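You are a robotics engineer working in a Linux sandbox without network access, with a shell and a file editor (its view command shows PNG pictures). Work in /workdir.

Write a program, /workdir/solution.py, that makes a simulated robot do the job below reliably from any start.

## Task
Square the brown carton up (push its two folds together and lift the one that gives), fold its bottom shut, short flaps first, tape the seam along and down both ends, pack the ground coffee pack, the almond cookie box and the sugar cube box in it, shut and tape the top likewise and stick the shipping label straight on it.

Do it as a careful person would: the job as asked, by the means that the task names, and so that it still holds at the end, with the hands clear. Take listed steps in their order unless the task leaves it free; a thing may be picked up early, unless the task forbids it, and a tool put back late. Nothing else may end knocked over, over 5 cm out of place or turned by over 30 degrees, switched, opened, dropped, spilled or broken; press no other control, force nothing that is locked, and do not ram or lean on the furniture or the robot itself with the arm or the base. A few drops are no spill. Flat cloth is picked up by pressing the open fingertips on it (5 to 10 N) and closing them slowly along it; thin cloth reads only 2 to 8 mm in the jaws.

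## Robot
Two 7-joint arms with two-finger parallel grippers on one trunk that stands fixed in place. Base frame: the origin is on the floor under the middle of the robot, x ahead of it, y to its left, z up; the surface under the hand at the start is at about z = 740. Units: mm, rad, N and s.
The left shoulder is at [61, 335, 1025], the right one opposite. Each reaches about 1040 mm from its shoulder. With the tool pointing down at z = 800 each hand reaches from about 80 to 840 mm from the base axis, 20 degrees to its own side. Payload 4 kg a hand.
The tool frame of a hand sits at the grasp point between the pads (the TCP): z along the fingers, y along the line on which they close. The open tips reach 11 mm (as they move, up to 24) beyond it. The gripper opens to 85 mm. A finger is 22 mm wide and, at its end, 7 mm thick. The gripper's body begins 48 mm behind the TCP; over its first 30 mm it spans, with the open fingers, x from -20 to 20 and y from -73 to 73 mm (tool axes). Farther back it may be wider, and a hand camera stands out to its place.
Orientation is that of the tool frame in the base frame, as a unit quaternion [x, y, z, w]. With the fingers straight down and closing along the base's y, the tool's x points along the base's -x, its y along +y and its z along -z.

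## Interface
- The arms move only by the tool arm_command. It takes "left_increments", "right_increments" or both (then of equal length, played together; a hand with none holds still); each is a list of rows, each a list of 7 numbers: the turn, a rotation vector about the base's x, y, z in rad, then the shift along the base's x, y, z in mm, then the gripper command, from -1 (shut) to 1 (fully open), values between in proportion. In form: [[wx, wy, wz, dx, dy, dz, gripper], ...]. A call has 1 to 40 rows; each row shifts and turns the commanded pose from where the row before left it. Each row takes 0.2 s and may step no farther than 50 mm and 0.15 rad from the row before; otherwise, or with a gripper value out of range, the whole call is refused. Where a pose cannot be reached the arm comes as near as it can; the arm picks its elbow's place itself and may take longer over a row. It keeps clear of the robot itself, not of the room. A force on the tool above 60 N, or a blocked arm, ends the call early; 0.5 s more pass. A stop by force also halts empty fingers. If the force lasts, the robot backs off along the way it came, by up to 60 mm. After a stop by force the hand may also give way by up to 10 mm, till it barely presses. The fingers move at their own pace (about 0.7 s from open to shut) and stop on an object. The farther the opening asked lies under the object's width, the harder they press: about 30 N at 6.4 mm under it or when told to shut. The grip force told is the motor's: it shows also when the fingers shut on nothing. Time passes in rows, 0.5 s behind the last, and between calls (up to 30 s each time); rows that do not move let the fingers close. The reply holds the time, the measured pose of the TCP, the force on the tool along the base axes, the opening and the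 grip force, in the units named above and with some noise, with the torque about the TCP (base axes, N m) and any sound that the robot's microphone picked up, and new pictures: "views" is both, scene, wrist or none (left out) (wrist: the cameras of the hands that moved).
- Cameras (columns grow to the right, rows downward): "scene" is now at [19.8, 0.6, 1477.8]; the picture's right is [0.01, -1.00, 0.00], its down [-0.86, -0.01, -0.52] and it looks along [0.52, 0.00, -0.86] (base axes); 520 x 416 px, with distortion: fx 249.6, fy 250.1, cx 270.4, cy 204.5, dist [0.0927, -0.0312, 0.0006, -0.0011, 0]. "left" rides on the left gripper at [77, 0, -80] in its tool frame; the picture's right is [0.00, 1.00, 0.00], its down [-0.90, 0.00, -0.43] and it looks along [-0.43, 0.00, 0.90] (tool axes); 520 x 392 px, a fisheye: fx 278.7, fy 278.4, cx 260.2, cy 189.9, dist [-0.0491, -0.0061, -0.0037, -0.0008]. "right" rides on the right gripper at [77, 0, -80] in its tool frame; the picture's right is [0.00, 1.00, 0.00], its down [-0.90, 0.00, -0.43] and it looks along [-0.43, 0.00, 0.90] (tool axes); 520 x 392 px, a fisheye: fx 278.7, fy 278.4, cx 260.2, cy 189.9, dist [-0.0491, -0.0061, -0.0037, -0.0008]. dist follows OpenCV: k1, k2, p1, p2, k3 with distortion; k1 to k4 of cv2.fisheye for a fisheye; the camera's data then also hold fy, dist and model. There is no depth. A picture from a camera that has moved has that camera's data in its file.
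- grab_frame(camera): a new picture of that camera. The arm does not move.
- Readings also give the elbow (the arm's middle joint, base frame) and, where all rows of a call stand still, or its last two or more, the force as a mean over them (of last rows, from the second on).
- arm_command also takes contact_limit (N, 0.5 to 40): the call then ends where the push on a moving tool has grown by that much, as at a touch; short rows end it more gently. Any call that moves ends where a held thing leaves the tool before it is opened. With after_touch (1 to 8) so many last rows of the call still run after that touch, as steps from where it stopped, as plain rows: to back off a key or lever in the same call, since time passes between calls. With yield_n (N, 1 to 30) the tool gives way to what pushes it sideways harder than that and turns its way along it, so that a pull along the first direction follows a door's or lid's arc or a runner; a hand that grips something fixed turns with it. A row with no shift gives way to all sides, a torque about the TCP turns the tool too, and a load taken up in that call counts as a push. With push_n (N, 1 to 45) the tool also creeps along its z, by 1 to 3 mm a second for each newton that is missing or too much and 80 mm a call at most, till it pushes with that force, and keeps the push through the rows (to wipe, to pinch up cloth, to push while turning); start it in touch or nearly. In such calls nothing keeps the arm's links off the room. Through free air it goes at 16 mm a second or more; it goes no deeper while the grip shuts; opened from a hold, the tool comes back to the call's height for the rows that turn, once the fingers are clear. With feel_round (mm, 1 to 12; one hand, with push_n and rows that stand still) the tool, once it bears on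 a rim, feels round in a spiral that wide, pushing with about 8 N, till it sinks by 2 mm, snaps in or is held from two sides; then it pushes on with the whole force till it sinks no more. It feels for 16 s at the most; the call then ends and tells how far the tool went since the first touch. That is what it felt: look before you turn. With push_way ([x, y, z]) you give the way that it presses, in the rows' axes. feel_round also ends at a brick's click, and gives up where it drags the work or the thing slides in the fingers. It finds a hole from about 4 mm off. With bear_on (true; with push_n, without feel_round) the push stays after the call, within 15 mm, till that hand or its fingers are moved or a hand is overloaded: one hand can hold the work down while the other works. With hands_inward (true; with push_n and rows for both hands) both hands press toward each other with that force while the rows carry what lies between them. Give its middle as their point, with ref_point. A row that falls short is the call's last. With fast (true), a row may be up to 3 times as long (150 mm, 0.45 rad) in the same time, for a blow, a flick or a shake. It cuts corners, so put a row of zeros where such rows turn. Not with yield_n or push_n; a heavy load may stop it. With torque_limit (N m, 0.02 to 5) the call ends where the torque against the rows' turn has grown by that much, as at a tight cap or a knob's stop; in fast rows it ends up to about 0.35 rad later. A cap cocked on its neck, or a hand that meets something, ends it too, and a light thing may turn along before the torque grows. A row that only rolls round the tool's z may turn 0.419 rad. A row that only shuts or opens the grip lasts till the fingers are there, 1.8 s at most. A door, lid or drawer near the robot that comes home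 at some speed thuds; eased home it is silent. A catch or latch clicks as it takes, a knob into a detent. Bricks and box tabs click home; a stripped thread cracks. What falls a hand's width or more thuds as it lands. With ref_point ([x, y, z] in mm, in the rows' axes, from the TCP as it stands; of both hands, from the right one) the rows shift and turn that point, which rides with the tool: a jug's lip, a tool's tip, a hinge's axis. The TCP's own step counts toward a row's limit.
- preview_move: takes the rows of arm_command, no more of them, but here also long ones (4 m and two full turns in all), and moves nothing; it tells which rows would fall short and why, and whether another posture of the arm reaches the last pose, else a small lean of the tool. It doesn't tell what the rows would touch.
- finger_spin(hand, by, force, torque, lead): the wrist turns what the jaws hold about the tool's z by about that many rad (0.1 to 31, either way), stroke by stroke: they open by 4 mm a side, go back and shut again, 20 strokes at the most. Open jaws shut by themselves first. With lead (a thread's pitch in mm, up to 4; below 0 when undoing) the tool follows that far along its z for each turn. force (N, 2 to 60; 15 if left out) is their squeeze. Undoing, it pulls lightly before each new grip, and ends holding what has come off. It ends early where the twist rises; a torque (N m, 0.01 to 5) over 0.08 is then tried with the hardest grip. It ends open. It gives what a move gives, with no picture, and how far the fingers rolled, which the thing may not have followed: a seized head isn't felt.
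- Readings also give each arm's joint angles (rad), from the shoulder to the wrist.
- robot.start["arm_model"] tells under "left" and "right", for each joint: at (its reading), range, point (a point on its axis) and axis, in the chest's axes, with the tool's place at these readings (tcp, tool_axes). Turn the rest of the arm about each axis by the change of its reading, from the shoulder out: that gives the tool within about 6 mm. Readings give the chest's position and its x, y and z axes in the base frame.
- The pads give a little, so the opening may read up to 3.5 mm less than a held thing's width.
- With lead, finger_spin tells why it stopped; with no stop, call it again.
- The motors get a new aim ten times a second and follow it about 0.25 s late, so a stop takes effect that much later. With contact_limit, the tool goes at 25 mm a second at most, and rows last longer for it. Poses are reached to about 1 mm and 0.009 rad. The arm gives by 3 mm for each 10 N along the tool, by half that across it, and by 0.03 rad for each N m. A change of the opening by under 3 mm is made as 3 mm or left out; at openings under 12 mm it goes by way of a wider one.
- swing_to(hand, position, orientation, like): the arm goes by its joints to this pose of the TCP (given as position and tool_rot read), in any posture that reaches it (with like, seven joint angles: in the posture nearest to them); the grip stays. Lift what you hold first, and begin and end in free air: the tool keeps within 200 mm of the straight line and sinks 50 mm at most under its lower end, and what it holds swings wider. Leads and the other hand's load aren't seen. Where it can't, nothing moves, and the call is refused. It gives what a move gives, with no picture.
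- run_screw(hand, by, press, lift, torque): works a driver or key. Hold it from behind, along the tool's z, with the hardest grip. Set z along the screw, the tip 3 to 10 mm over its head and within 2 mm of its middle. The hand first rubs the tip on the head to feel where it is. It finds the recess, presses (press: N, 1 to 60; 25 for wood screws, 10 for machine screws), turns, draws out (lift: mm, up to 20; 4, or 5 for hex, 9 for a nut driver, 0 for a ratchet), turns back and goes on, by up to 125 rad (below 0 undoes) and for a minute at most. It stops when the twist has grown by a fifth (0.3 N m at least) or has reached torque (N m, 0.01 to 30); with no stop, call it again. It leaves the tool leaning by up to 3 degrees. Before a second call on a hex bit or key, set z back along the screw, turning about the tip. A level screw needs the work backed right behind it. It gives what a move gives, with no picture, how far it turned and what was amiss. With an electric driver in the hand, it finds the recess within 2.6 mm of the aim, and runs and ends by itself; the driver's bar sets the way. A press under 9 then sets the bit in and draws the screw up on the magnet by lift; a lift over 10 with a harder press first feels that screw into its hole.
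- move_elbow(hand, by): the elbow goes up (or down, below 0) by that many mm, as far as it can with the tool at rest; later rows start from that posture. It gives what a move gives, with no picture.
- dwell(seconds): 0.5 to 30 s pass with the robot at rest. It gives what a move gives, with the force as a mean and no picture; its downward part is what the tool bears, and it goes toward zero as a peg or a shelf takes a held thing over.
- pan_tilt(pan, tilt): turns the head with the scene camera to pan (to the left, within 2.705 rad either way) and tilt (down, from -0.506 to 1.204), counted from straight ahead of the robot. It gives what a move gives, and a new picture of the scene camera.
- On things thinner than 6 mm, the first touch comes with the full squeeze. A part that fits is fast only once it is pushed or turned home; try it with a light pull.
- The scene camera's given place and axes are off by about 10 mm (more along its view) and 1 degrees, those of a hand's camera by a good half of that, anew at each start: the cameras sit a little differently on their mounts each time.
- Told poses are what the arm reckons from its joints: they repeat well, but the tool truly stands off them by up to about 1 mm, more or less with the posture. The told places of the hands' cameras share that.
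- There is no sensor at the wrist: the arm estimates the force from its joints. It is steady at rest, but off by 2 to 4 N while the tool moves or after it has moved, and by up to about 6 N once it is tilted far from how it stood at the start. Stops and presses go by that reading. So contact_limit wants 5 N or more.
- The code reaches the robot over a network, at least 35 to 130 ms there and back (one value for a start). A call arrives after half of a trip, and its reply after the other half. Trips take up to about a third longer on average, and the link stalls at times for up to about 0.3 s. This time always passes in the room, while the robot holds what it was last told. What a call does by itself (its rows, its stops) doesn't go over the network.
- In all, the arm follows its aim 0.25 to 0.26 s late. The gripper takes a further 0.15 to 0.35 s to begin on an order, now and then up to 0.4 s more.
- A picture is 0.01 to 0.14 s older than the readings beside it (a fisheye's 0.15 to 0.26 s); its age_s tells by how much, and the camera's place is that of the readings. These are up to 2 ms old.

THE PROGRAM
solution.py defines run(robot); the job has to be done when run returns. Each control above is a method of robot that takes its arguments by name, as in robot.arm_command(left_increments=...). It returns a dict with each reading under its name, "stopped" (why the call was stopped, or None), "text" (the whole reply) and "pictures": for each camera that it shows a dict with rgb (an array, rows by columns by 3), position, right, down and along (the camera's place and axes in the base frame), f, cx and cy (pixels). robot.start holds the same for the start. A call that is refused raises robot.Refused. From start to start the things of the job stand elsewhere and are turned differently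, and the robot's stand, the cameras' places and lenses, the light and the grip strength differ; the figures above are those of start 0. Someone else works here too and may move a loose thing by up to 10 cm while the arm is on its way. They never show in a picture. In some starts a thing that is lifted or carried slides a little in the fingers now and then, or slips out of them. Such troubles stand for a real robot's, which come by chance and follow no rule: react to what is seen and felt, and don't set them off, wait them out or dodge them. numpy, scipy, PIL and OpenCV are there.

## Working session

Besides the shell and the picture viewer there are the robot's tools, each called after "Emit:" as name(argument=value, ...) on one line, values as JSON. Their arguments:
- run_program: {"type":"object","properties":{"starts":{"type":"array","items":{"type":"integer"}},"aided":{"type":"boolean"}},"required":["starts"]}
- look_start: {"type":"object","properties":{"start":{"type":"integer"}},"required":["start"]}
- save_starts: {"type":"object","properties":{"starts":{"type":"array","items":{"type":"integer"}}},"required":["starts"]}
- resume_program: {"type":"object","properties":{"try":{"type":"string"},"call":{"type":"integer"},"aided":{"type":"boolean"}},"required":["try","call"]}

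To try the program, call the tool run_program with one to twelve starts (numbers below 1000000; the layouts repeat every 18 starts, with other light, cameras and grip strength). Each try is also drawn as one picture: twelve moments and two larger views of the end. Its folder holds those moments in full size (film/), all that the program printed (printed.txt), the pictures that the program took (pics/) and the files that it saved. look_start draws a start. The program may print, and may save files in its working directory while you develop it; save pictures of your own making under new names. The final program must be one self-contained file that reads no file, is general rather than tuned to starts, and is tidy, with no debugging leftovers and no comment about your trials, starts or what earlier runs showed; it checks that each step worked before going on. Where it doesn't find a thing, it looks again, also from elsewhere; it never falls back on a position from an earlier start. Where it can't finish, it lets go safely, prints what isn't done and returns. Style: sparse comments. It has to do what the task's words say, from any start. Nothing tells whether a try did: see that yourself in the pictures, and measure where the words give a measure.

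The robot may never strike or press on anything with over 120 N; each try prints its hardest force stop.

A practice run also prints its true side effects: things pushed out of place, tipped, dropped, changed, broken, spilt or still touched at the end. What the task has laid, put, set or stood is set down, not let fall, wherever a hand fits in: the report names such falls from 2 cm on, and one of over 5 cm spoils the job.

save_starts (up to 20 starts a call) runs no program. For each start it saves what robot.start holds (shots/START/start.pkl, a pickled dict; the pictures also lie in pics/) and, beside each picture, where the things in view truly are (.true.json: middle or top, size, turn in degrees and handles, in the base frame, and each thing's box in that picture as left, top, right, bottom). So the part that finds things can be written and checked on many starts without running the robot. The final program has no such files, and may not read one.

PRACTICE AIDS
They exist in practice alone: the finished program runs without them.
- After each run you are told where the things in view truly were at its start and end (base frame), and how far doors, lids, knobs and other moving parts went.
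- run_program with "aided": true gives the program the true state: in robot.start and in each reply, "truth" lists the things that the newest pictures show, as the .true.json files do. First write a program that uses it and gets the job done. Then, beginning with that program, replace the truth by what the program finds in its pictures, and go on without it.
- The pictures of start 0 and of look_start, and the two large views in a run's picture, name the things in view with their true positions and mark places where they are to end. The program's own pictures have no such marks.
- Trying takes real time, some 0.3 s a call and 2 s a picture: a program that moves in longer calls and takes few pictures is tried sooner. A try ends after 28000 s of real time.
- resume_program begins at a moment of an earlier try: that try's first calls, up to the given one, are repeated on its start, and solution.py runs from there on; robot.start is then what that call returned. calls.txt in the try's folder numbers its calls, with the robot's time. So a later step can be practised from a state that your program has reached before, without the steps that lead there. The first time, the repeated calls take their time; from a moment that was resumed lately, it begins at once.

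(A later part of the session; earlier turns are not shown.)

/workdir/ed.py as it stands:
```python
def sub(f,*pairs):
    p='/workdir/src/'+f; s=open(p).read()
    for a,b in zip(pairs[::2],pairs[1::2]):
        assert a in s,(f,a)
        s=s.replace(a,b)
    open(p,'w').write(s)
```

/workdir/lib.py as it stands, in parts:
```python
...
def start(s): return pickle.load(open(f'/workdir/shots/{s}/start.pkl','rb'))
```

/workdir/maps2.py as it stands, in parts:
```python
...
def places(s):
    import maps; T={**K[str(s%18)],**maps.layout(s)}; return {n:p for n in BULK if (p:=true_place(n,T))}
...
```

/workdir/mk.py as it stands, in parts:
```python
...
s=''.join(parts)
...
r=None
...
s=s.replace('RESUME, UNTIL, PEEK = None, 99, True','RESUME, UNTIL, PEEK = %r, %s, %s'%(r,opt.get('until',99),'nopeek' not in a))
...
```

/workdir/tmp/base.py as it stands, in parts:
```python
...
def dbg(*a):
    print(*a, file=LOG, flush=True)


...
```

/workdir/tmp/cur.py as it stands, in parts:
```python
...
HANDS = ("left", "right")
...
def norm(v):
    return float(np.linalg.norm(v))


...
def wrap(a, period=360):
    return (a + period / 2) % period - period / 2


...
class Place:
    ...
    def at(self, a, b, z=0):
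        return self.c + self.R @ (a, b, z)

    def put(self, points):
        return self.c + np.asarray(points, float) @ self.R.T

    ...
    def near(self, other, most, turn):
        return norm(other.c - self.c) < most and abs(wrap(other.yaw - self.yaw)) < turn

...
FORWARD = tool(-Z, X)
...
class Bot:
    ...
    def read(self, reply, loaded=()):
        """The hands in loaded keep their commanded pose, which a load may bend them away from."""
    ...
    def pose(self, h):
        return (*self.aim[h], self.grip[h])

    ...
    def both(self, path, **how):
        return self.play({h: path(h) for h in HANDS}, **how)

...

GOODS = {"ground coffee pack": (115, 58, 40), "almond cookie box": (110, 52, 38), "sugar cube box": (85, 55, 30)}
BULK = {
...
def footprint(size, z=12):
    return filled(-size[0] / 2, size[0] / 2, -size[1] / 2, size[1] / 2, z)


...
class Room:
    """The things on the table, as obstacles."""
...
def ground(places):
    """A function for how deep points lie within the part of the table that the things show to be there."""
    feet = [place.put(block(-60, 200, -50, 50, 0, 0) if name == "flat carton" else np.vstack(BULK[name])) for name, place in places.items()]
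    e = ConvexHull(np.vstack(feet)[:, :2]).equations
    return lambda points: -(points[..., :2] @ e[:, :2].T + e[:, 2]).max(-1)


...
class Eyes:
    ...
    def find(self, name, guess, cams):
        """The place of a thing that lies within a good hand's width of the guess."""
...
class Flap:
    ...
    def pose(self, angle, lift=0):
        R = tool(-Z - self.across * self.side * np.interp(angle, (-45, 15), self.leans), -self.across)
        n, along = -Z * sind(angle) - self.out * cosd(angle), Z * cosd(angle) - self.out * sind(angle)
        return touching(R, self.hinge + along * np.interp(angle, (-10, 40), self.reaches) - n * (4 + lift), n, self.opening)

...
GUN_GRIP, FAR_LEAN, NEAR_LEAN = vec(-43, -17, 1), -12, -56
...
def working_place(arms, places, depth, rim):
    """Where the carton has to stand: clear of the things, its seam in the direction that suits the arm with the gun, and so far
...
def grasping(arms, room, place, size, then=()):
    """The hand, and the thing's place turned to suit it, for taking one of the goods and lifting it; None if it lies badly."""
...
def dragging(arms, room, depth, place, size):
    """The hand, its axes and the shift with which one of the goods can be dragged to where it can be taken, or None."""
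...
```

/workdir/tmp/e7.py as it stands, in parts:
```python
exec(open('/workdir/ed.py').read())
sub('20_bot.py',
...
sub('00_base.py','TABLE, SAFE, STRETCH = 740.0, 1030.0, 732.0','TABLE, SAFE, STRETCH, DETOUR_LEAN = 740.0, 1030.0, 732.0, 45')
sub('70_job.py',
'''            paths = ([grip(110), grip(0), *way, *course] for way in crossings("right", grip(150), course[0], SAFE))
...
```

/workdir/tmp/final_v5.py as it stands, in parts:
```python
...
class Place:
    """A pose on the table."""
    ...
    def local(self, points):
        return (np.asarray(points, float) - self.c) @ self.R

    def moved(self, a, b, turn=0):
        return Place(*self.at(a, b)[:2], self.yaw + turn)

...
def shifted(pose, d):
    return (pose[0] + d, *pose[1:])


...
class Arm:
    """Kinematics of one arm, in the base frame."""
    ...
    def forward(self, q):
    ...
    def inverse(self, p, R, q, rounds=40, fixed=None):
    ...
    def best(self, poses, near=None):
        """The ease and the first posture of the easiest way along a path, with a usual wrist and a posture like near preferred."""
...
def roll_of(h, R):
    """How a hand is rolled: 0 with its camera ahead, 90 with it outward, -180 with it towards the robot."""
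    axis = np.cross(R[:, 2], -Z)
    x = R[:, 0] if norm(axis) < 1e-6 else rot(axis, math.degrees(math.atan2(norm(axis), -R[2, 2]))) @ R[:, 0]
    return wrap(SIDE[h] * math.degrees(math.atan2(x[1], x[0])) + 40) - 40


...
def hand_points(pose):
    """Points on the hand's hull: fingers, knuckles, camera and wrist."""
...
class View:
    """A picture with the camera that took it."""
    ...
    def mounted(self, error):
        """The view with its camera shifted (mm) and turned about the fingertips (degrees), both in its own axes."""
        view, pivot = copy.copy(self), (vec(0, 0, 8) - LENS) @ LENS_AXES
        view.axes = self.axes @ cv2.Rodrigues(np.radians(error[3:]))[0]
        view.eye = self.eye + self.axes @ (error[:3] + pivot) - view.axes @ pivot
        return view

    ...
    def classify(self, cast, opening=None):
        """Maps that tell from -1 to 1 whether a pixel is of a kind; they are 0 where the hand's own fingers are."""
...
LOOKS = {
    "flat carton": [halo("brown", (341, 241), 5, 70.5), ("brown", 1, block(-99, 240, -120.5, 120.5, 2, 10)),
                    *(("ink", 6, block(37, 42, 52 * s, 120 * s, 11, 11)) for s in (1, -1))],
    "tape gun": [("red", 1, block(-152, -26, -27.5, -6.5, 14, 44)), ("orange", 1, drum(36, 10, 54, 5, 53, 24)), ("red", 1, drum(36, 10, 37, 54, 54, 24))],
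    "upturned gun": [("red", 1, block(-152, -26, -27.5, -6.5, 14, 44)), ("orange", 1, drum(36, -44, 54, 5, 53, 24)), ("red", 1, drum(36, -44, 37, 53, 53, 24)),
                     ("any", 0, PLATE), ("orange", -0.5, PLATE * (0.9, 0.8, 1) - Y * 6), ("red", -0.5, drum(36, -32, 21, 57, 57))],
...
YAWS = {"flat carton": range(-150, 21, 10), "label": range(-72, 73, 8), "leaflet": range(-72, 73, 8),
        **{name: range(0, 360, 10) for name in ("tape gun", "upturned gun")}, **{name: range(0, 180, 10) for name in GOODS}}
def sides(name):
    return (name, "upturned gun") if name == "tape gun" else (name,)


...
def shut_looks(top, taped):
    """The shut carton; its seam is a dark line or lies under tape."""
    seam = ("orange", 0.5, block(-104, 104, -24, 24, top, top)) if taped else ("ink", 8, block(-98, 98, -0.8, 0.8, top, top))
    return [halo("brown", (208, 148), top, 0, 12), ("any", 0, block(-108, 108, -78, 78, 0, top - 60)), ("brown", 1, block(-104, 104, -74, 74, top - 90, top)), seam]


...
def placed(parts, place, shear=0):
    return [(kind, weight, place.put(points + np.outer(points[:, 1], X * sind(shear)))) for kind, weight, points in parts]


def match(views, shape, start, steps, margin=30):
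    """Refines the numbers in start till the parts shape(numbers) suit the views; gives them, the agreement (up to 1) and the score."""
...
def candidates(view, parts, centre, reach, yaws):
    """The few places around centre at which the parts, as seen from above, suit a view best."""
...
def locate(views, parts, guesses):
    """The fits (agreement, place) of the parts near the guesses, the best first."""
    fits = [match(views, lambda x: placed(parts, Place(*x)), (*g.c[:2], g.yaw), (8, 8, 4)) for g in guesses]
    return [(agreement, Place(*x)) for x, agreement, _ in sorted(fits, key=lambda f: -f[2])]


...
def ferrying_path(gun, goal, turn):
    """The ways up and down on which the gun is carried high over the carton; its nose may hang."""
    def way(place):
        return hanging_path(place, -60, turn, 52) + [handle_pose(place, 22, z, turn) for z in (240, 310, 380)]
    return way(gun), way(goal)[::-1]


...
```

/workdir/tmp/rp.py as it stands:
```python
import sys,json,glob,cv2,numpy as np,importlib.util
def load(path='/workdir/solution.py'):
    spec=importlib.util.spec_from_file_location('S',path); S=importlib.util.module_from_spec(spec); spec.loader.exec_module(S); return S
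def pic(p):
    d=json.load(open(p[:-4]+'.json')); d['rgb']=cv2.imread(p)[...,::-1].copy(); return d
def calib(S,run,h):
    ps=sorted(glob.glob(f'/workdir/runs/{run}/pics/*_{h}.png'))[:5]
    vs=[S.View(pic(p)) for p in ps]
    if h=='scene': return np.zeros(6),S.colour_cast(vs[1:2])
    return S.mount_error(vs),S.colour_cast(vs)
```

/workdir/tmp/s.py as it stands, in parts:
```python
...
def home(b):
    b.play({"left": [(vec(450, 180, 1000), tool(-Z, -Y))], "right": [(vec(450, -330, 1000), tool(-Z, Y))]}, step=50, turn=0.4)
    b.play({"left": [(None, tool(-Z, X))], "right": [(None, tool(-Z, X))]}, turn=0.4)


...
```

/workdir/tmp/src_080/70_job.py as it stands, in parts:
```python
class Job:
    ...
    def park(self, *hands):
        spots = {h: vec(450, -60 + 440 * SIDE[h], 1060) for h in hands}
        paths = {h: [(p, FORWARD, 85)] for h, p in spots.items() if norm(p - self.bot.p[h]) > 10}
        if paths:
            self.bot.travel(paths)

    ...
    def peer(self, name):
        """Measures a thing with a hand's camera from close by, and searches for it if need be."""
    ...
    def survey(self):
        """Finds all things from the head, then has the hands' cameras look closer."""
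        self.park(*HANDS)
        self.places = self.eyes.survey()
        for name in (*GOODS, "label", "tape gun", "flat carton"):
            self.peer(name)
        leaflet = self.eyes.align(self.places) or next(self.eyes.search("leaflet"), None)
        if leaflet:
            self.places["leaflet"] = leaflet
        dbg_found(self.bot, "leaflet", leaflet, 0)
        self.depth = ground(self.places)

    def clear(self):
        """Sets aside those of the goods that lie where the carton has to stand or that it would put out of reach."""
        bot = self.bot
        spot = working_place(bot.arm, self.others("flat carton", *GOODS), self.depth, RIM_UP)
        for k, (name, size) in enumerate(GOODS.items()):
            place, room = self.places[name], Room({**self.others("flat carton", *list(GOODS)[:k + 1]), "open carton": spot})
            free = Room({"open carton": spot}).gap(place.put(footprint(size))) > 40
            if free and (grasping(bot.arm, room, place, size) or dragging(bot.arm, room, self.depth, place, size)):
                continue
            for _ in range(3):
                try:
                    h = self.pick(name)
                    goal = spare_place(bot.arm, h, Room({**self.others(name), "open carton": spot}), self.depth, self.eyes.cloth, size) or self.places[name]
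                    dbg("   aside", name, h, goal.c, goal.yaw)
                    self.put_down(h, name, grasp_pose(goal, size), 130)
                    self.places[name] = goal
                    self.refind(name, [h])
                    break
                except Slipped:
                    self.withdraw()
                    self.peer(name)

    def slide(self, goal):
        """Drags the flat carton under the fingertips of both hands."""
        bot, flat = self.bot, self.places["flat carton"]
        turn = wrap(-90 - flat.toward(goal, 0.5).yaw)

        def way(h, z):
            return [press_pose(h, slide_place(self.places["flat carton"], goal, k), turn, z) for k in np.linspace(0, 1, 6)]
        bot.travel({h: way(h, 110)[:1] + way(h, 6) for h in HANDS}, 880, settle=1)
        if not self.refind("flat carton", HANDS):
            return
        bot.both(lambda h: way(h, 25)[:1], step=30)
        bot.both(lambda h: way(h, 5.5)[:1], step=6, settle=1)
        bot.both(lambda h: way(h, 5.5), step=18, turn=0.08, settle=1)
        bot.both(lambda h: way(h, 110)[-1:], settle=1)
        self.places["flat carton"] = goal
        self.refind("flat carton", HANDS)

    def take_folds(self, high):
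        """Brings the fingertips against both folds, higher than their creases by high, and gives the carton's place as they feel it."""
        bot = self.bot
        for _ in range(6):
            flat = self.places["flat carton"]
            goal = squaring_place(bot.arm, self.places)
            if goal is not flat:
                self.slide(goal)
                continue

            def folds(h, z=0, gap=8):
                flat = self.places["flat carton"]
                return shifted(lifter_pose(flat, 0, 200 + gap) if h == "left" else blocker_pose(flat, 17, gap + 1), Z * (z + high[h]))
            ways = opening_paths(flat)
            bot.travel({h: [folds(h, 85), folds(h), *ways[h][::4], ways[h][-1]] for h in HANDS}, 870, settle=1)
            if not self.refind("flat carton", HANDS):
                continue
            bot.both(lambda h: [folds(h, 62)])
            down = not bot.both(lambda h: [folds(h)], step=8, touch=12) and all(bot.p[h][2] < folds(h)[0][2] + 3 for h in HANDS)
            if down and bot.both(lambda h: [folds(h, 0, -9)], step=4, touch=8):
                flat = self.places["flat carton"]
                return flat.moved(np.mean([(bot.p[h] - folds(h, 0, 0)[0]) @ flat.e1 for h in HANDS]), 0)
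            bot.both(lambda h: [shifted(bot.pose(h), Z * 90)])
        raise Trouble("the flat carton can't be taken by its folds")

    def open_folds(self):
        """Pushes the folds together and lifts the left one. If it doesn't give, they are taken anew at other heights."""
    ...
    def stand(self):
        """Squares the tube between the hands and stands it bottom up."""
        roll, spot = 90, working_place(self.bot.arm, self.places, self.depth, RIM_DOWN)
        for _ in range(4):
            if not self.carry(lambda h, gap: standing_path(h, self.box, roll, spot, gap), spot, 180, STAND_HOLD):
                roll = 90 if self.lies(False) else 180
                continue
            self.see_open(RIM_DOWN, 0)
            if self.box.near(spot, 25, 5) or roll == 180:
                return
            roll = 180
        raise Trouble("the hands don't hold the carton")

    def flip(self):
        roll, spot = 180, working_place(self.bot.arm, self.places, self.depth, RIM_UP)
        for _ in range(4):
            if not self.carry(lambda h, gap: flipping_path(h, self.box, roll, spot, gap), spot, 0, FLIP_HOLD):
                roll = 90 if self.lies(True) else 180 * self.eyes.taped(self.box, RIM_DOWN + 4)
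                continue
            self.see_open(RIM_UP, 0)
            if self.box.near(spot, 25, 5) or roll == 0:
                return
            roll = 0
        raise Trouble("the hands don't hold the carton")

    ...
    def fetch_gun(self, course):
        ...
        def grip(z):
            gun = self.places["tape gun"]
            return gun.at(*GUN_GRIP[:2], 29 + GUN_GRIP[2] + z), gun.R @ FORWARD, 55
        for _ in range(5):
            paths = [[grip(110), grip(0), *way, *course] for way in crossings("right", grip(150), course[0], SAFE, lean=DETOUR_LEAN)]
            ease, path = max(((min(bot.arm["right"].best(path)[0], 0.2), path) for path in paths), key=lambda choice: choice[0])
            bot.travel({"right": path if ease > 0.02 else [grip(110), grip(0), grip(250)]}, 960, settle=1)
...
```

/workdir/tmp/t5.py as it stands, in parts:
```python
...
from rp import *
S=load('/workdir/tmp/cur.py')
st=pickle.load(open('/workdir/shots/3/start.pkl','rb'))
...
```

View /workdir/tmp/m.png

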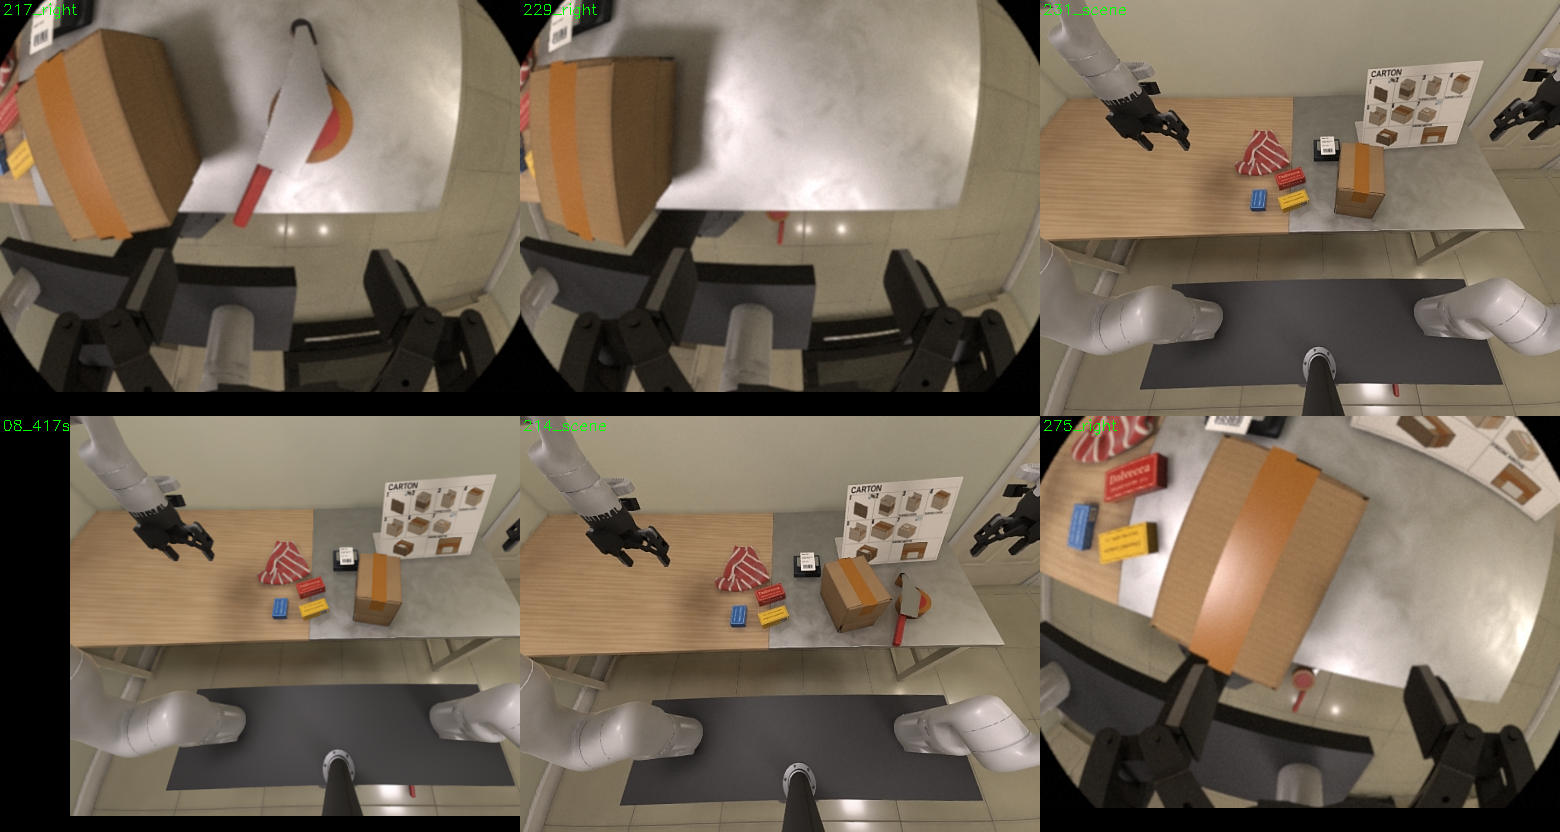

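```bash
cd /workdir && cat > tmp/t6.py <<'EOF'
import sys,pickle,time; sys.path.insert(0,'/workdir/tmp')
from rp import *
S=load('/workdir/tmp/final_v5.py')
st=pickle.load(open('/workdir/shots/3/start.pkl','rb'))
arm=S.Arm(st,'right')
run='080_start354'
err,cast=calib(S,run,'right')
v=S.View(pic(f'/workdir/runs/{run}/pics/217_right.png')).mounted(err).classify(cast,85)
guess=S.Place(480,-410,-10)
for side in S.sides('tape gun'):
    a,p=S.locate([v],S.LOOKS[side],[guess,*S.candidates(v,S.LOOKS[side],guess.c,130,S.YAWS[side])])[0]; print(side,round(a,2),p.c,p.yaw)
gun=p; gun.upturned=True
x,a,_=S.match([v],lambda x:S.placed(S.shut_looks(176,True),S.Place(*x[:3]),x[3]),(490,-218,18,0),(8,8,4,2),50); print('box',x,a)
box=S.Place(*x[:3]); home=S.Place(511,-591,1); goal=home.moved(0,-34,180)
def gap(H):
    L=box.local(H); return np.max([np.abs(L[:,0])-104,np.abs(L[:,1])-74,L[:,2]-176],0).min()
for turn in (0,180):
    up,down=S.ferrying_path(gun,goal,turn)
    e,q=arm.best(up+down); print('turn',turn,round(e,2),None if q is None else np.round(q,2))
    ready=(*up[0][:2],55)
    print(' gaps',[int(gap(S.hand_points(p))) for p in [S.shifted(ready,S.Z*150),S.shifted(ready,S.Z*50),ready,*up]])
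    print(' pos',[np.round(p[0]).tolist() for p in (up[0],up[7],up[-1],down[0],down[-1])],'lean',[int(np.degrees(np.arccos(-p[1][2,2]))) for p in up+down])
    print(' roll',[int(S.roll_of('right',p[1])) for p in (up[0],down[0])])
    e,q=arm.best([S.shifted(ready,S.Z*150),*up,*down]); print(' ',e,q)
    if q is not None:
        for p in [ready,*up]:
            q,ok=arm.inverse(p[0],p[1],q,40); print('   ',ok,np.round(q,2),np.round(arm.forward(q)[2][3]))
EOF
python3 tmp/t6.py; cat tmp/g6.py; cat tmp/g7.py | head -60
```

```text
tape gun -0.64 [ 455.87000011 -437.15662448  740.        ] -41.57445139678626
upturned gun 0.73 [ 473.01211008 -397.87284947  740.        ] -21.654494477768395
box [ 493.79757376 -211.45070809   14.45789661    0.94731801] 0.8640862057332944
turn 0 0.26 [-0.6   0.7  -0.6   2.14  0.8   0.53 -0.98]
 gaps [31, 8, 8, 11, 12, 15, 20, 30, 53, 64, 76, 104, 139, 209]
 pos [[411.0, -392.0, 770.0], [487.0, -422.0, 939.0], [487.0, -422.0, 1150.0], [489.0, -608.0, 1150.0], [571.0, -607.0, 770.0]] lean [0, 0, 0, 0, 0, 0, 0, 0, 0, 0, 0, 0, 0, 0, 0, 0, 0, 0, 0, 0, 0, 0]
 roll [21, -181]
  0.2693527904762377 [-0.85291619  0.41904543 -0.9         1.96556417  0.4036992   0.94615023
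 -0.62582383]
    True [-0.58  0.69 -0.57  2.14  0.77  0.52 -0.95] [ 279. -482. 1350.]
    True [-0.58  0.69 -0.57  2.14  0.77  0.52 -0.95] [ 279. -482. 1350.]
    True [-0.64  0.64 -0.65  2.12  0.69  0.6  -0.88] [ 256. -485. 1364.]
    True [-0.7   0.6  -0.72  2.07  0.62  0.69 -0.82] [ 236. -485. 1374.]
    True [-0.74  0.57 -0.77  2.02  0.57  0.78 -0.75] [ 220. -485. 1382.]
    True [-0.77  0.55 -0.81  1.95  0.52  0.87 -0.7 ] [ 210. -484. 1387.]
    True [-0.78  0.54 -0.84  1.87  0.49  0.95 -0.66] [ 205. -484. 1389.]
    True [-0.78  0.54 -0.85  1.78  0.47  1.03 -0.62] [ 206. -485. 1388.]
    True [-0.77  0.56 -0.85  1.68  0.46  1.11 -0.59] [ 211. -487. 1385.]
    True [-0.8   0.48 -0.9   1.54  0.39  1.3  -0.52] [ 187. -472. 1400.]
    True [-0.8   0.44 -0.92  1.37  0.35  1.5  -0.48] [ 176. -460. 1408.]
    True [-0.75  0.43 -0.93  1.15  0.34  1.72 -0.45] [ 178. -451. 1410.]
turn 180 0.32 [-0.79  0.84 -0.9   2.13  1.07  0.73  1.91]
 gaps [31, 8, 8, 11, 12, 15, 20, 30, 53, 64, 76, 104, 139, 209]
 pos [[411.0, -392.0, 770.0], [487.0, -422.0, 939.0], [487.0, -422.0, 1150.0], [489.0, -608.0, 1150.0], [571.0, -607.0, 770.0]] lean [0, 0, 0, 0, 0, 0, 0, 0, 0, 0, 0, 0, 0, 0, 0, 0, 0, 0, 0, 0, 0, 0]
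 roll [-158, -1]
  0.34710673263811165 [-1.07580866  0.79912156 -1.5         1.96226616  0.85354131  1.25207207
  2.0237084 ]
    True [-0.89  0.99 -1.13  2.13  1.22  0.94  1.78] [ 271. -608. 1260.]
    True [-0.89  0.99 -1.13  2.13  1.22  0.94  1.78] [ 271. -608. 1260.]
    True [-0.93  0.94 -1.2   2.11  1.13  0.98  1.84] [ 255. -605. 1276.]
    True [-0.96  0.91 -1.25  2.07  1.05  1.04  1.91] [ 241. -603. 1289.]
    True [-0.98  0.88 -1.3   2.01  0.98  1.1   1.97] [ 230. -601. 1299.]
    True [-0.99  0.86 -1.34  1.94  0.93  1.16  2.04] [ 223. -598. 1305.]
    True [-0.99  0.84 -1.37  1.86  0.89  1.23  2.1 ] [ 220. -596. 1309.]
    True [-0.98  0.84 -1.38  1.77  0.86  1.3   2.15] [ 222. -593. 1310.]
    True [-0.96  0.84 -1.38  1.68  0.85  1.36  2.2 ] [ 229. -590. 1309.]
    True [-0.97  0.76 -1.45  1.54  0.76  1.51  2.28] [ 212. -573. 1334.]
    True [-0.96  0.7  -1.49  1.36  0.7   1.68  2.35] [ 204. -553. 1352.]
    True [-0.89  0.64 -1.49  1.14  0.68  1.86  2.41] [ 207. -529. 1365.]
def drops(self, rim):
    bot, top = self.bot, rim + 4
    for frac in FRACS:
        self.fetch_gun()
        course = self.gun.course(self.box, top, FAR_LEAN)
        _, way = bot.route("right", course, SAFE, 0)
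        rows = bot.rows({"right": way + course[:1]}, 49, 0.149)["right"]
        n = int(frac * len(rows))
        bot.go("right", *[(p, R, 0 if k < n else 50) for k, (p, R, _) in enumerate(rows[:n + 4])], step=49.9, turn=0.1499, settle=4, strict=False)
        dbg("   DROP", frac, np.round(bot.p["right"]))
        bot.wait(2); self.gun = None; bot.jaws("right", 0)
        t0 = bot.last["t"]
        try:
            self.return_gun()
            ok = "ok"
        except Trouble as t:
            ok = str(t); dbg_fail(self, t)
        print(frac, ok, round(bot.last["t"] - t0))
        if ok != "ok":
            return
Job.tape = drops
run = whole
FRACS = [0.25, 0.45, 0.65]
def drops(self, rim):
    bot, top = self.bot, rim + 4
    for frac in FRACS:
        self.fetch_gun()
        course = self.gun.course(self.box, top, FAR_LEAN)
        _, way = bot.route("right", course, SAFE, 0)
        rows = bot.rows({"right": way + course[:1]}, 49, 0.149)["right"]
        n = int(frac * len(rows))
        bot.go("right", *[(p, R, 0 if k < n else 50) for k, (p, R, _) in enumerate(rows[:n + 4])], step=49.9, turn=0.1499, settle=4, strict=False)
        dbg("   DROP", frac, np.round(bot.p["right"]))
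        bot.wait(2); self.gun = None; bot.jaws("right", 0)
        t0 = bot.last["t"]
        try:
            self.return_gun()
            ok = "ok"
        except Trouble as t:
            ok = str(t); dbg_fail(self, t)
        print(frac, ok, round(bot.last["t"] - t0))
        if ok != "ok":
            return
Job.tape = drops
run = whole
```

```bash
cd /workdir && cat > tmp/e8.py <<'EOF'
exec(open('/workdir/ed.py').read())
sub('70_job.py',
'''    def slide(self, goal):''',
'''    def review(self):
        """Looks from above whether someone has moved the loose things, and makes room anew if so."""
        moved = []
        for name in (*GOODS, "tape gun"):
            before = self.places.get(name)
            now = before and self.eyes.find(name, before, ["left" if name in GOODS else "right"])
            if not (now and now.near(before, 20, 15)):
                moved.append(name)
        dbg("   review", moved)
        for name in moved:
            self.peer(name)
        if moved:
            self.clear()

    def slide(self, goal):''',
'''        bot = self.bot
        for _ in range(6):
            flat = self.places["flat carton"]''','''        bot = self.bot
        for _ in range(8):
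            flat = self.places["flat carton"]''',
'''            bot.both(lambda h: [shifted(bot.pose(h), Z * 90)])
        raise''','''            bot.both(lambda h: [shifted(bot.pose(h), Z * 90)])
            self.park(*HANDS)
            self.review()
        raise''',
'''        """Squares the tube between the hands and stands it bottom up."""
''','''        """Squares the tube between the hands and stands it bottom up."""
        self.review()
''',
'''    def flip(self):
''','''    def flip(self):
        self.review()
''',
'''            return gun.at(*GUN_GRIP[:2], 29 + GUN_GRIP[2] + z), gun.R @ FORWARD, 55
''','''            return gun.at(*GUN_GRIP[:2], 29 + GUN_GRIP[2] + z), gun.R @ FORWARD, 55
        if "tape gun" not in self.places:
            self.peer("tape gun")
''')
EOF
python3 tmp/e8.py; python3 mk.py final out=tmp/cur.py
cat > tmp/t7.py <<'EOF'
import sys,pickle,time,glob; sys.path.insert(0,'/workdir/tmp')
from rp import *
S=load('/workdir/tmp/cur.py'); P=S.Place
T={352:((367,84,14),(379,203,20),(504,125,-86),(484,-420,26)),353:((442,37,-107),(538,149,180),(579,28,-16),(512,-536,5)),354:((437,-29,3),(451,82,110),(579,-66,-154),(511,-591,1)),
355:((378,87,165),(497,228,-81),(352,195,153),(496,-453,12)),356:((381,84,1),(442,238,-100),(512,117,173),(515,-456,1)),357:((433,22,-11),(487,151,-131),(725,-33,-152),(514,-463,6)),
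358:((385,-15,2),(519,-40,159),(519,96,44),(494,-568,5)),359:((367,-19,30),(366,93,-13),(514,24,-113),(532,-533,13)),360:((356,32,5),(275,252,-153),(463,172,114),(456,-470,5)),
361:((307,-27,-1),(290,109,-11),(431,21,-124),(424,-581,6)),362:((312,165,90),(317,297,-21),(431,172,-70),(378,-360,0)),363:((281,-91,-88),(325,45,88),(475,-22,176),(419,-553,1))}
class E(S.Eyes):
    def __init__(s,v): s.v=v
    def view(s,cam): return s.v[cam]
for n,ts in T.items():
    run=f'080_start{n}'; v={}
    for h in S.HANDS:
        err,cast=calib(S,run,h); p=sorted(glob.glob(f'/workdir/runs/{run}/pics/*_{h}.png'))[1]
        v[h]=S.View(pic(p)).mounted(err).classify(cast,85)
    out=[];t=time.time()
    for name,t3 in zip((*S.GOODS,'tape gun'),ts):
        g=P(*t3); r=E(v).find(name,g,['left' if name in S.GOODS else 'right'])
        out.append(r and (int(S.norm(r.c-g.c)),int(S.wrap(r.yaw-g.yaw))))
    print(n,out,round(time.time()-t,1))
st=pickle.load(open('/workdir/shots/3/start.pkl','rb')); arms={h:S.Arm(st,h) for h in S.HANDS}
pl={'flat carton':P(339,-159,-91),'ground coffee pack':P(430,-18,4),'almond cookie box':P(275,252,-153),'sugar cube box':P(463,172,114),'label':P(531,31,-3),'tape gun':P(456,-470,5),'leaflet':P(600,-210,0)}
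depth=S.ground({**pl,'flat carton':P(360,-152,-106)})
spot=S.working_place(arms,{k:pl[k] for k in('label','tape gun','leaflet')},depth,106); print('spot',spot.c,spot.yaw)
nm='ground coffee pack'; room=S.Room({k:v for k,v in pl.items() if k!=nm})
print('gap',S.Room({'open carton':spot}).gap(pl[nm].put(S.footprint(S.GOODS[nm]))),'grasp',S.grasping(arms,room,pl[nm],S.GOODS[nm]))
d=S.dragging(arms,room,depth,pl[nm],S.GOODS[nm]); print('drag',d and (d[0],d[2]))
EOF
python3 tmp/t7.py
```

```text
2045 lines
352 [(3, 2), (6, 1), (3, -1), (13, -1)] 1.8
353 [(4, 0), (4, 0), (7, 0), (15, -1)] 1.7
354 [(5, -1), (6, -2), (6, 4), (1, 0)] 1.7
355 [(2, 0), (1, 0), (3, -1), (21, 0)] 1.7
356 [(1, -3), (0, 0), (0, -1), (12, -2)] 1.8
357 [(5, 3), (3, 0), None, (3, -1)] 1.7
358 [(6, -3), (10, 2), (6, 0), (7, 0)] 1.6
359 [(1, 1), (2, 1), (1, 1), (29, -1)] 1.6
360 [(6, 2), (4, 0), (4, 0), (2, 0)] 1.6
361 [(7, -1), (6, 3), (6, 0), (2, 0)] 1.7
362 [(4, -2), (3, 1), (3, -1), None] 1.7
363 [(2, -2), (4, 0), (0, 2), (17, -1)] 1.7
spot [ 450. -160.  740.] 28.30274386134917
gap 5.732317830894829 grasp None
drag ('right', array([-3.0000000e+01,  3.6739404e-15,  0.0000000e+00]))
```

```bash
cd /workdir && cat > tmp/e9.py <<'EOF'
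exec(open('/workdir/ed.py').read())
sub('70_job.py',
'''        moved = []
        for name in (*GOODS, "tape gun"):
            before = self.places.get(name)
            now = before and self.eyes.find(name, before, ["left" if name in GOODS else "right"])
            if not (now and now.near(before, 20, 15)):
                moved.append(name)
        dbg("   review", moved)
        for name in moved:
            self.peer(name)
        if moved:
            self.clear()
''',
'''        before = {name: place for name, place in self.places.items() if name in (*GOODS, "tape gun")}
        seen = {name: self.eyes.find(name, place, ["left" if name in GOODS else "right"]) for name, place in before.items()}
        for name, place in seen.items():
            if not (place and place.near(before[name], 20, 15)):
                self.peer(name)
        if not all(self.places[name].near(place, 20, 15) for name, place in before.items()):
            self.clear()
''')
EOF
python3 tmp/e9.py; python3 mk.py final && python3 tmp/chk.py && cp solution.py tmp/final_v6.py && cp -r src tmp/src_081 && diff tmp/final_v5.py tmp/final_v6.py
```

```text
2042 lines
unused ['run']
undefined set()
leftovers []
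1388a1389,1398
>     def review(self):
>         """Looks from above whether someone has moved the loose things, and makes room anew if so."""
>         before = {name: place for name, place in self.places.items() if name in (*GOODS, "tape gun")}
>         seen = {name: self.eyes.find(name, place, ["left" if name in GOODS else "right"]) for name, place in before.items()}
>         for name, place in seen.items():
>             if not (place and place.near(before[name], 20, 15)):
>                 self.peer(name)
>         if not all(self.places[name].near(place, 20, 15) for name, place in before.items()):
>             self.clear()
> 
1409c1419
<         for _ in range(6):
---
>         for _ in range(8):
1428a1439,1440
>             self.park(*HANDS)
>             self.review()
1536a1549
>         self.review()
1548a1562
>         self.review()
1641a1656,1657
>         if "tape gun" not in self.places:
>             self.peer("tape gun")
```

Emit:
run_program(starts=[360,364,365,366,367,368,370,371,372,373,374,375])

```text
start 360: the program ran to its end; ended at 495 s after 207 calls; force stops 1, the hardest at 66 N; side effects: none; picture: runs/081_start360/film.png
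truly, at the start (base frame, mm): brown carton middle [360.0, -152.0, 742.0], turned -106.0 degrees; ground coffee pack middle [356.0, 32.0, 760.0], turned 5.0 degrees; brown carton inside top [317.0, -140.0, 813.0], turned -106.0 degrees; almond cookie box middle [275.0, 252.0, 759.0], turned -153.0 degrees; sugar cube box middle [463.0, 172.0, 755.0], turned 114.0 degrees; shipping label middle [531.0, 31.0, 815.0], turned -93.0 degrees; brown carton back top flap middle [403.0, -311.0, 751.0], turned to 0.0 degrees (shut 90.0, open 0.0); label feeder middle [561.0, 29.0, 777.0], turned -93.0 degrees; brown carton front top flap middle [442.0, -177.0, 742.0], turned to 0.0 degrees (shut 90.0, open 0.0); brown carton left top flap middle [447.0, -147.0, 748.0], turned to 0.0 degrees (shut 90.0, open 0.0); brown carton back wall middle [320.0, -287.0, 751.0], turned to 178.0 degrees (shut 90.0, open 0.0); red tape gun middle [456.0, -470.0, 769.0], turned 5.0 degrees; brown carton left wall middle [368.0, -123.0, 748.0], turned to 2.0 degrees (shut 90.0, open 0.0); brown carton back bottom flap middle [238.0, -262.0, 751.0], turned to 0.0 degrees (shut 90.0, open 0.0); red napkin middle [552.0, 371.0, 748.0], its own corners [[522.0, 498.0, 741.0], [591.0, 316.0, 754.0], [569.0, 418.0, 755.0], [680.0, 365.0, 749.0]], 36% lying open; brown carton front bottom flap middle [277.0, -128.0, 742.0], turned to 0.0 degrees (shut 90.0, open 0.0)
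truly, at the end (base frame, mm): brown carton middle [461.0, -131.0, 861.0], turned -159.0 degrees; ground coffee pack middle [356.0, 32.0, 760.0], turned 5.0 degrees; brown carton inside top [486.0, -198.0, 906.0], turned -159.0 degrees; almond cookie box middle [275.0, 252.0, 759.0], turned -153.0 degrees; sugar cube box middle [463.0, 172.0, 755.0], turned 114.0 degrees; shipping label middle [531.0, 31.0, 815.0], turned -93.0 degrees; brown carton back bottom flap middle [496.0, -241.0, 933.0], turned to 52.9 degrees (shut 90.0, open 0.0); brown carton back wall middle [506.0, -267.0, 861.0], turned to 92.7 degrees (shut 90.0, open 0.0); brown carton right bottom flap middle [422.0, -224.0, 909.0], turned to 88.7 degrees (shut 90.0, open 0.0); red napkin middle [552.0, 371.0, 748.0], its own corners [[522.0, 498.0, 741.0], [591.0, 316.0, 754.0], [569.0, 418.0, 755.0], [680.0, 365.0, 749.0]], 36% lying open; brown carton right wall middle [388.0, -236.0, 861.0], turned to 87.3 degrees (shut 90.0, open 0.0); red tape gun middle [492.0, -344.0, 767.0], turned 14.0 degrees; brown carton front bottom flap middle [471.0, -158.0, 934.0], turned to 52.4 degrees (shut 90.0, open 0.0); brown carton left bottom flap middle [545.0, -174.0, 909.0], turned to 88.6 degrees (shut 90.0, open 0.0); brown carton back top flap middle [505.0, -264.0, 775.0], turned to 5.9 degrees (shut 90.0, open 0.0); brown carton right top flap middle [388.0, -235.0, 779.0], turned to -0.7 degrees (shut 90.0, open 0.0)
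truly, parts that move: brown carton back top flap turns from 90 (shut) to 0 (open) degrees: 0 at the start, -0.4 to 17.1 on the way, 5.9 at the end; brown carton front top flap turns from 90 (shut) to 0 (open) degrees: 0 at the start, -0.6 to 1.8 on the way, 1.6 at the end; brown carton left top flap turns from 90 (shut) to 0 (open) degrees: 0 at the start, 0 to 0 on the way, 0 at the end; brown carton back wall turns from 90 (shut) to 0 (open) degrees: 178 at the start, 51 to 178 on the way, 92.7 at the end; brown carton left wall turns from 90 (shut) to 0 (open) degrees: 2 at the start, 2 to 129 on the way, 87.3 at the end; brown carton back bottom flap turns from 90 (shut) to 0 (open) degrees: 0 at the start, -48.1 to 90.3 on the way, 52.9 at the end; brown carton front bottom flap turns from 90 (shut) to 0 (open) degrees: 0 at the start, -31 to 90.9 on the way, 52.4 at the end; brown carton left bottom flap turns from 90 (shut) to 0 (open) degrees: 0 at the start, 0 to 110.8 on the way, 88.6 at the end
The taping was broken off: the held thing slipped out.
The taping was broken off: the held thing slipped out.
The taping was broken off: the held thing slipped out.
Stopped: a hand ran into something. Not done: taping the bottom, turning the carton over, opening the top, packing, folding the top, taping the top, labelling.

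start 364: the program ran to its end; ended at 681 s after 333 calls; force stops 0; side effects: none; picture: runs/081_start364/film.png
truly, at the start (base frame, mm): brown carton middle [401.0, -117.0, 742.0], turned -80.0 degrees; ground coffee pack middle [268.0, 71.0, 760.0], turned 168.0 degrees; brown carton inside top [357.0, -125.0, 813.0], turned -80.0 degrees; almond cookie box middle [273.0, 234.0, 759.0], turned 123.0 degrees; sugar cube box middle [446.0, 121.0, 755.0], turned -172.0 degrees; shipping label middle [545.0, 132.0, 815.0], turned -78.0 degrees; brown carton back top flap middle [511.0, -239.0, 751.0], turned to 0.0 degrees (shut 90.0, open 0.0); brown carton back wall middle [426.0, -254.0, 751.0], turned to 178.0 degrees (shut 90.0, open 0.0); label feeder middle [574.0, 138.0, 777.0], turned -78.0 degrees; brown carton front top flap middle [486.0, -101.0, 742.0], turned to 0.0 degrees (shut 90.0, open 0.0); brown carton back bottom flap middle [341.0, -270.0, 751.0], turned to 0.0 degrees (shut 90.0, open 0.0); brown carton left top flap middle [477.0, -73.0, 748.0], turned to 0.0 degrees (shut 90.0, open 0.0); brown carton left wall middle [396.0, -87.0, 748.0], turned to 2.0 degrees (shut 90.0, open 0.0); red tape gun middle [461.0, -443.0, 769.0], turned 3.0 degrees; brown carton front bottom flap middle [316.0, -132.0, 742.0], turned to 0.0 degrees (shut 90.0, open 0.0); carton leaflet middle [790.0, -172.0, 873.0], turned -94.0 degrees
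truly, at the end (base frame, mm): brown carton middle [456.0, -132.0, 792.0], turned 21.0 degrees; shipping label middle [473.0, -163.0, 845.0], turned -69.0 degrees; red tape gun middle [465.0, -441.0, 769.0], turned 1.0 degrees; red napkin middle [552.0, 371.0, 748.0], its own corners [[522.0, 498.0, 741.0], [591.0, 316.0, 754.0], [569.0, 418.0, 755.0], [680.0, 365.0, 749.0]], 36% lying open; brown carton back top flap middle [501.0, -230.0, 843.0], turned to 90.1 degrees (shut 90.0, open 0.0); brown carton left top flap middle [423.0, -220.0, 839.0], turned to 89.9 degrees (shut 90.0, open 0.0); brown carton back wall middle [515.0, -263.0, 792.0], turned to 92.6 degrees (shut 90.0, open 0.0); brown carton left wall middle [391.0, -235.0, 792.0], turned to 87.4 degrees (shut 90.0, open 0.0); label feeder middle [574.0, 138.0, 777.0], turned -78.0 degrees; brown carton front top flap middle [469.0, -165.0, 843.0], turned to 90.2 degrees (shut 90.0, open 0.0); brown carton right top flap middle [548.0, -175.0, 839.0], turned to 89.9 degrees (shut 90.0, open 0.0)
truly, parts that move: brown carton back top flap turns from 90 (shut) to 0 (open) degrees: 0 at the start, -75.8 to 90.3 on the way, 90.1 at the end; brown carton back wall turns from 90 (shut) to 0 (open) degrees: 178 at the start, 51.2 to 178 on the way, 92.6 at the end; brown carton front top flap turns from 90 (shut) to 0 (open) degrees: 0 at the start, -78.8 to 90.3 on the way, 90.2 at the end; brown carton back bottom flap turns from 90 (shut) to 0 (open) degrees: 0 at the start, -34.6 to 90.3 on the way, 90 at the end; brown carton left top flap turns from 90 (shut) to 0 (open) degrees: 0 at the start, 0 to 106.8 on the way, 89.9 at the end; brown carton left wall turns from 90 (shut) to 0 (open) degrees: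 2 at the start, 2 to 128.8 on the way, 87.4 at the end; brown carton front bottom flap turns from 90 (shut) to 0 (open) degrees: 0 at the start, -45.4 to 90.9 on the way, 90 at the end; brown carton right wall turns from 90 (shut) to 0 (open) degrees: 2 at the start, 2 to 89.9 on the way, 87.4 at the end

start 365: the program ran to its end; ended at 676 s after 333 calls; force stops 0; side effects: none; picture: runs/081_start365/film.png
truly, at the start (base frame, mm): brown carton middle [567.0, -167.0, 742.0], turned -59.0 degrees; ground coffee pack middle [494.0, 28.0, 760.0], turned 9.0 degrees; brown carton inside top [529.0, -190.0, 813.0], turned -59.0 degrees; almond cookie box middle [498.0, 163.0, 759.0], turned 93.0 degrees; sugar cube box middle [614.0, 103.0, 755.0], turned -106.0 degrees; shipping label middle [706.0, 77.0, 815.0], turned -94.0 degrees; brown carton left bottom flap middle [481.0, -184.0, 748.0], turned to 0.0 degrees (shut 90.0, open 0.0); brown carton front bottom flap middle [494.0, -212.0, 742.0], turned to 0.0 degrees (shut 90.0, open 0.0); brown carton back bottom flap middle [567.0, -331.0, 751.0], turned to 0.0 degrees (shut 90.0, open 0.0); brown carton left wall middle [552.0, -141.0, 748.0], turned to 2.0 degrees (shut 90.0, open 0.0); brown carton back wall middle [640.0, -286.0, 751.0], turned to 178.0 degrees (shut 90.0, open 0.0); label feeder middle [736.0, 75.0, 777.0], turned -94.0 degrees; brown carton left top flap middle [622.0, -98.0, 748.0], turned to 0.0 degrees (shut 90.0, open 0.0); brown carton front top flap middle [641.0, -122.0, 742.0], turned to 0.0 degrees (shut 90.0, open 0.0); brown carton back top flap middle [714.0, -241.0, 751.0], turned to 0.0 degrees (shut 90.0, open 0.0); red napkin middle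 [752.0, 321.0, 748.0], its own corners [[722.0, 448.0, 741.0], [791.0, 267.0, 754.0], [769.0, 368.0, 755.0], [880.0, 315.0, 749.0]], 36% lying open
truly, at the end (base frame, mm): brown carton middle [506.0, -144.0, 792.0], turned 15.0 degrees; shipping label middle [519.0, -177.0, 845.0], turned -76.0 degrees; red tape gun middle [603.0, -510.0, 769.0], turned -4.0 degrees; brown carton back top flap middle [540.0, -246.0, 843.0], turned to 90.1 degrees (shut 90.0, open 0.0); brown carton left top flap middle [464.0, -229.0, 839.0], turned to 89.9 degrees (shut 90.0, open 0.0); brown carton back wall middle [550.0, -281.0, 792.0], turned to 92.5 degrees (shut 90.0, open 0.0); brown carton left wall middle [430.0, -240.0, 792.0], turned to 87.5 degrees (shut 90.0, open 0.0); brown carton front top flap middle [515.0, -178.0, 843.0], turned to 90.2 degrees (shut 90.0, open 0.0); brown carton right top flap middle [592.0, -196.0, 839.0], turned to 89.9 degrees (shut 90.0, open 0.0); red napkin middle [752.0, 321.0, 748.0], its own corners [[722.0, 448.0, 741.0], [791.0, 267.0, 754.0], [769.0, 368.0, 755.0], [880.0, 315.0, 749.0]], 36% lying open; brown carton right wall middle [626.0, -185.0, 792.0], turned to 87.5 degrees (shut 90.0, open 0.0)
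truly, parts that move: brown carton left bottom flap turns from 90 (shut) to 0 (open) degrees: 0 at the start, 0 to 110.5 on the way, 89.7 at the end; brown carton front bottom flap turns from 90 (shut) to 0 (open) degrees: 0 at the start, -45.9 to 90.4 on the way, 90 at the end; brown carton back bottom flap turns from 90 (shut) to 0 (open) degrees: 0 at the start, -33.3 to 90.3 on the way, 90 at the end; brown carton left wall turns from 90 (shut) to 0 (open) degrees: 2 at the start, 2 to 129.3 on the way, 87.5 at the end; brown carton back wall turns from 90 (shut) to 0 (open) degrees: 178 at the start, 50.7 to 178 on the way, 92.5 at the end; brown carton left top flap turns from 90 (shut) to 0 (open) degrees: 0 at the start, 0 to 107.8 on the way, 89.9 at the end; brown carton front top flap turns from 90 (shut) to 0 (open) degrees: 0 at the start, -78.9 to 90.3 on the way, 90.2 at the end; brown carton back top flap turns from 90 (shut) to 0 (open) degrees: 0 at the start, -75.4 to 90.3 on the way, 90.1 at the end

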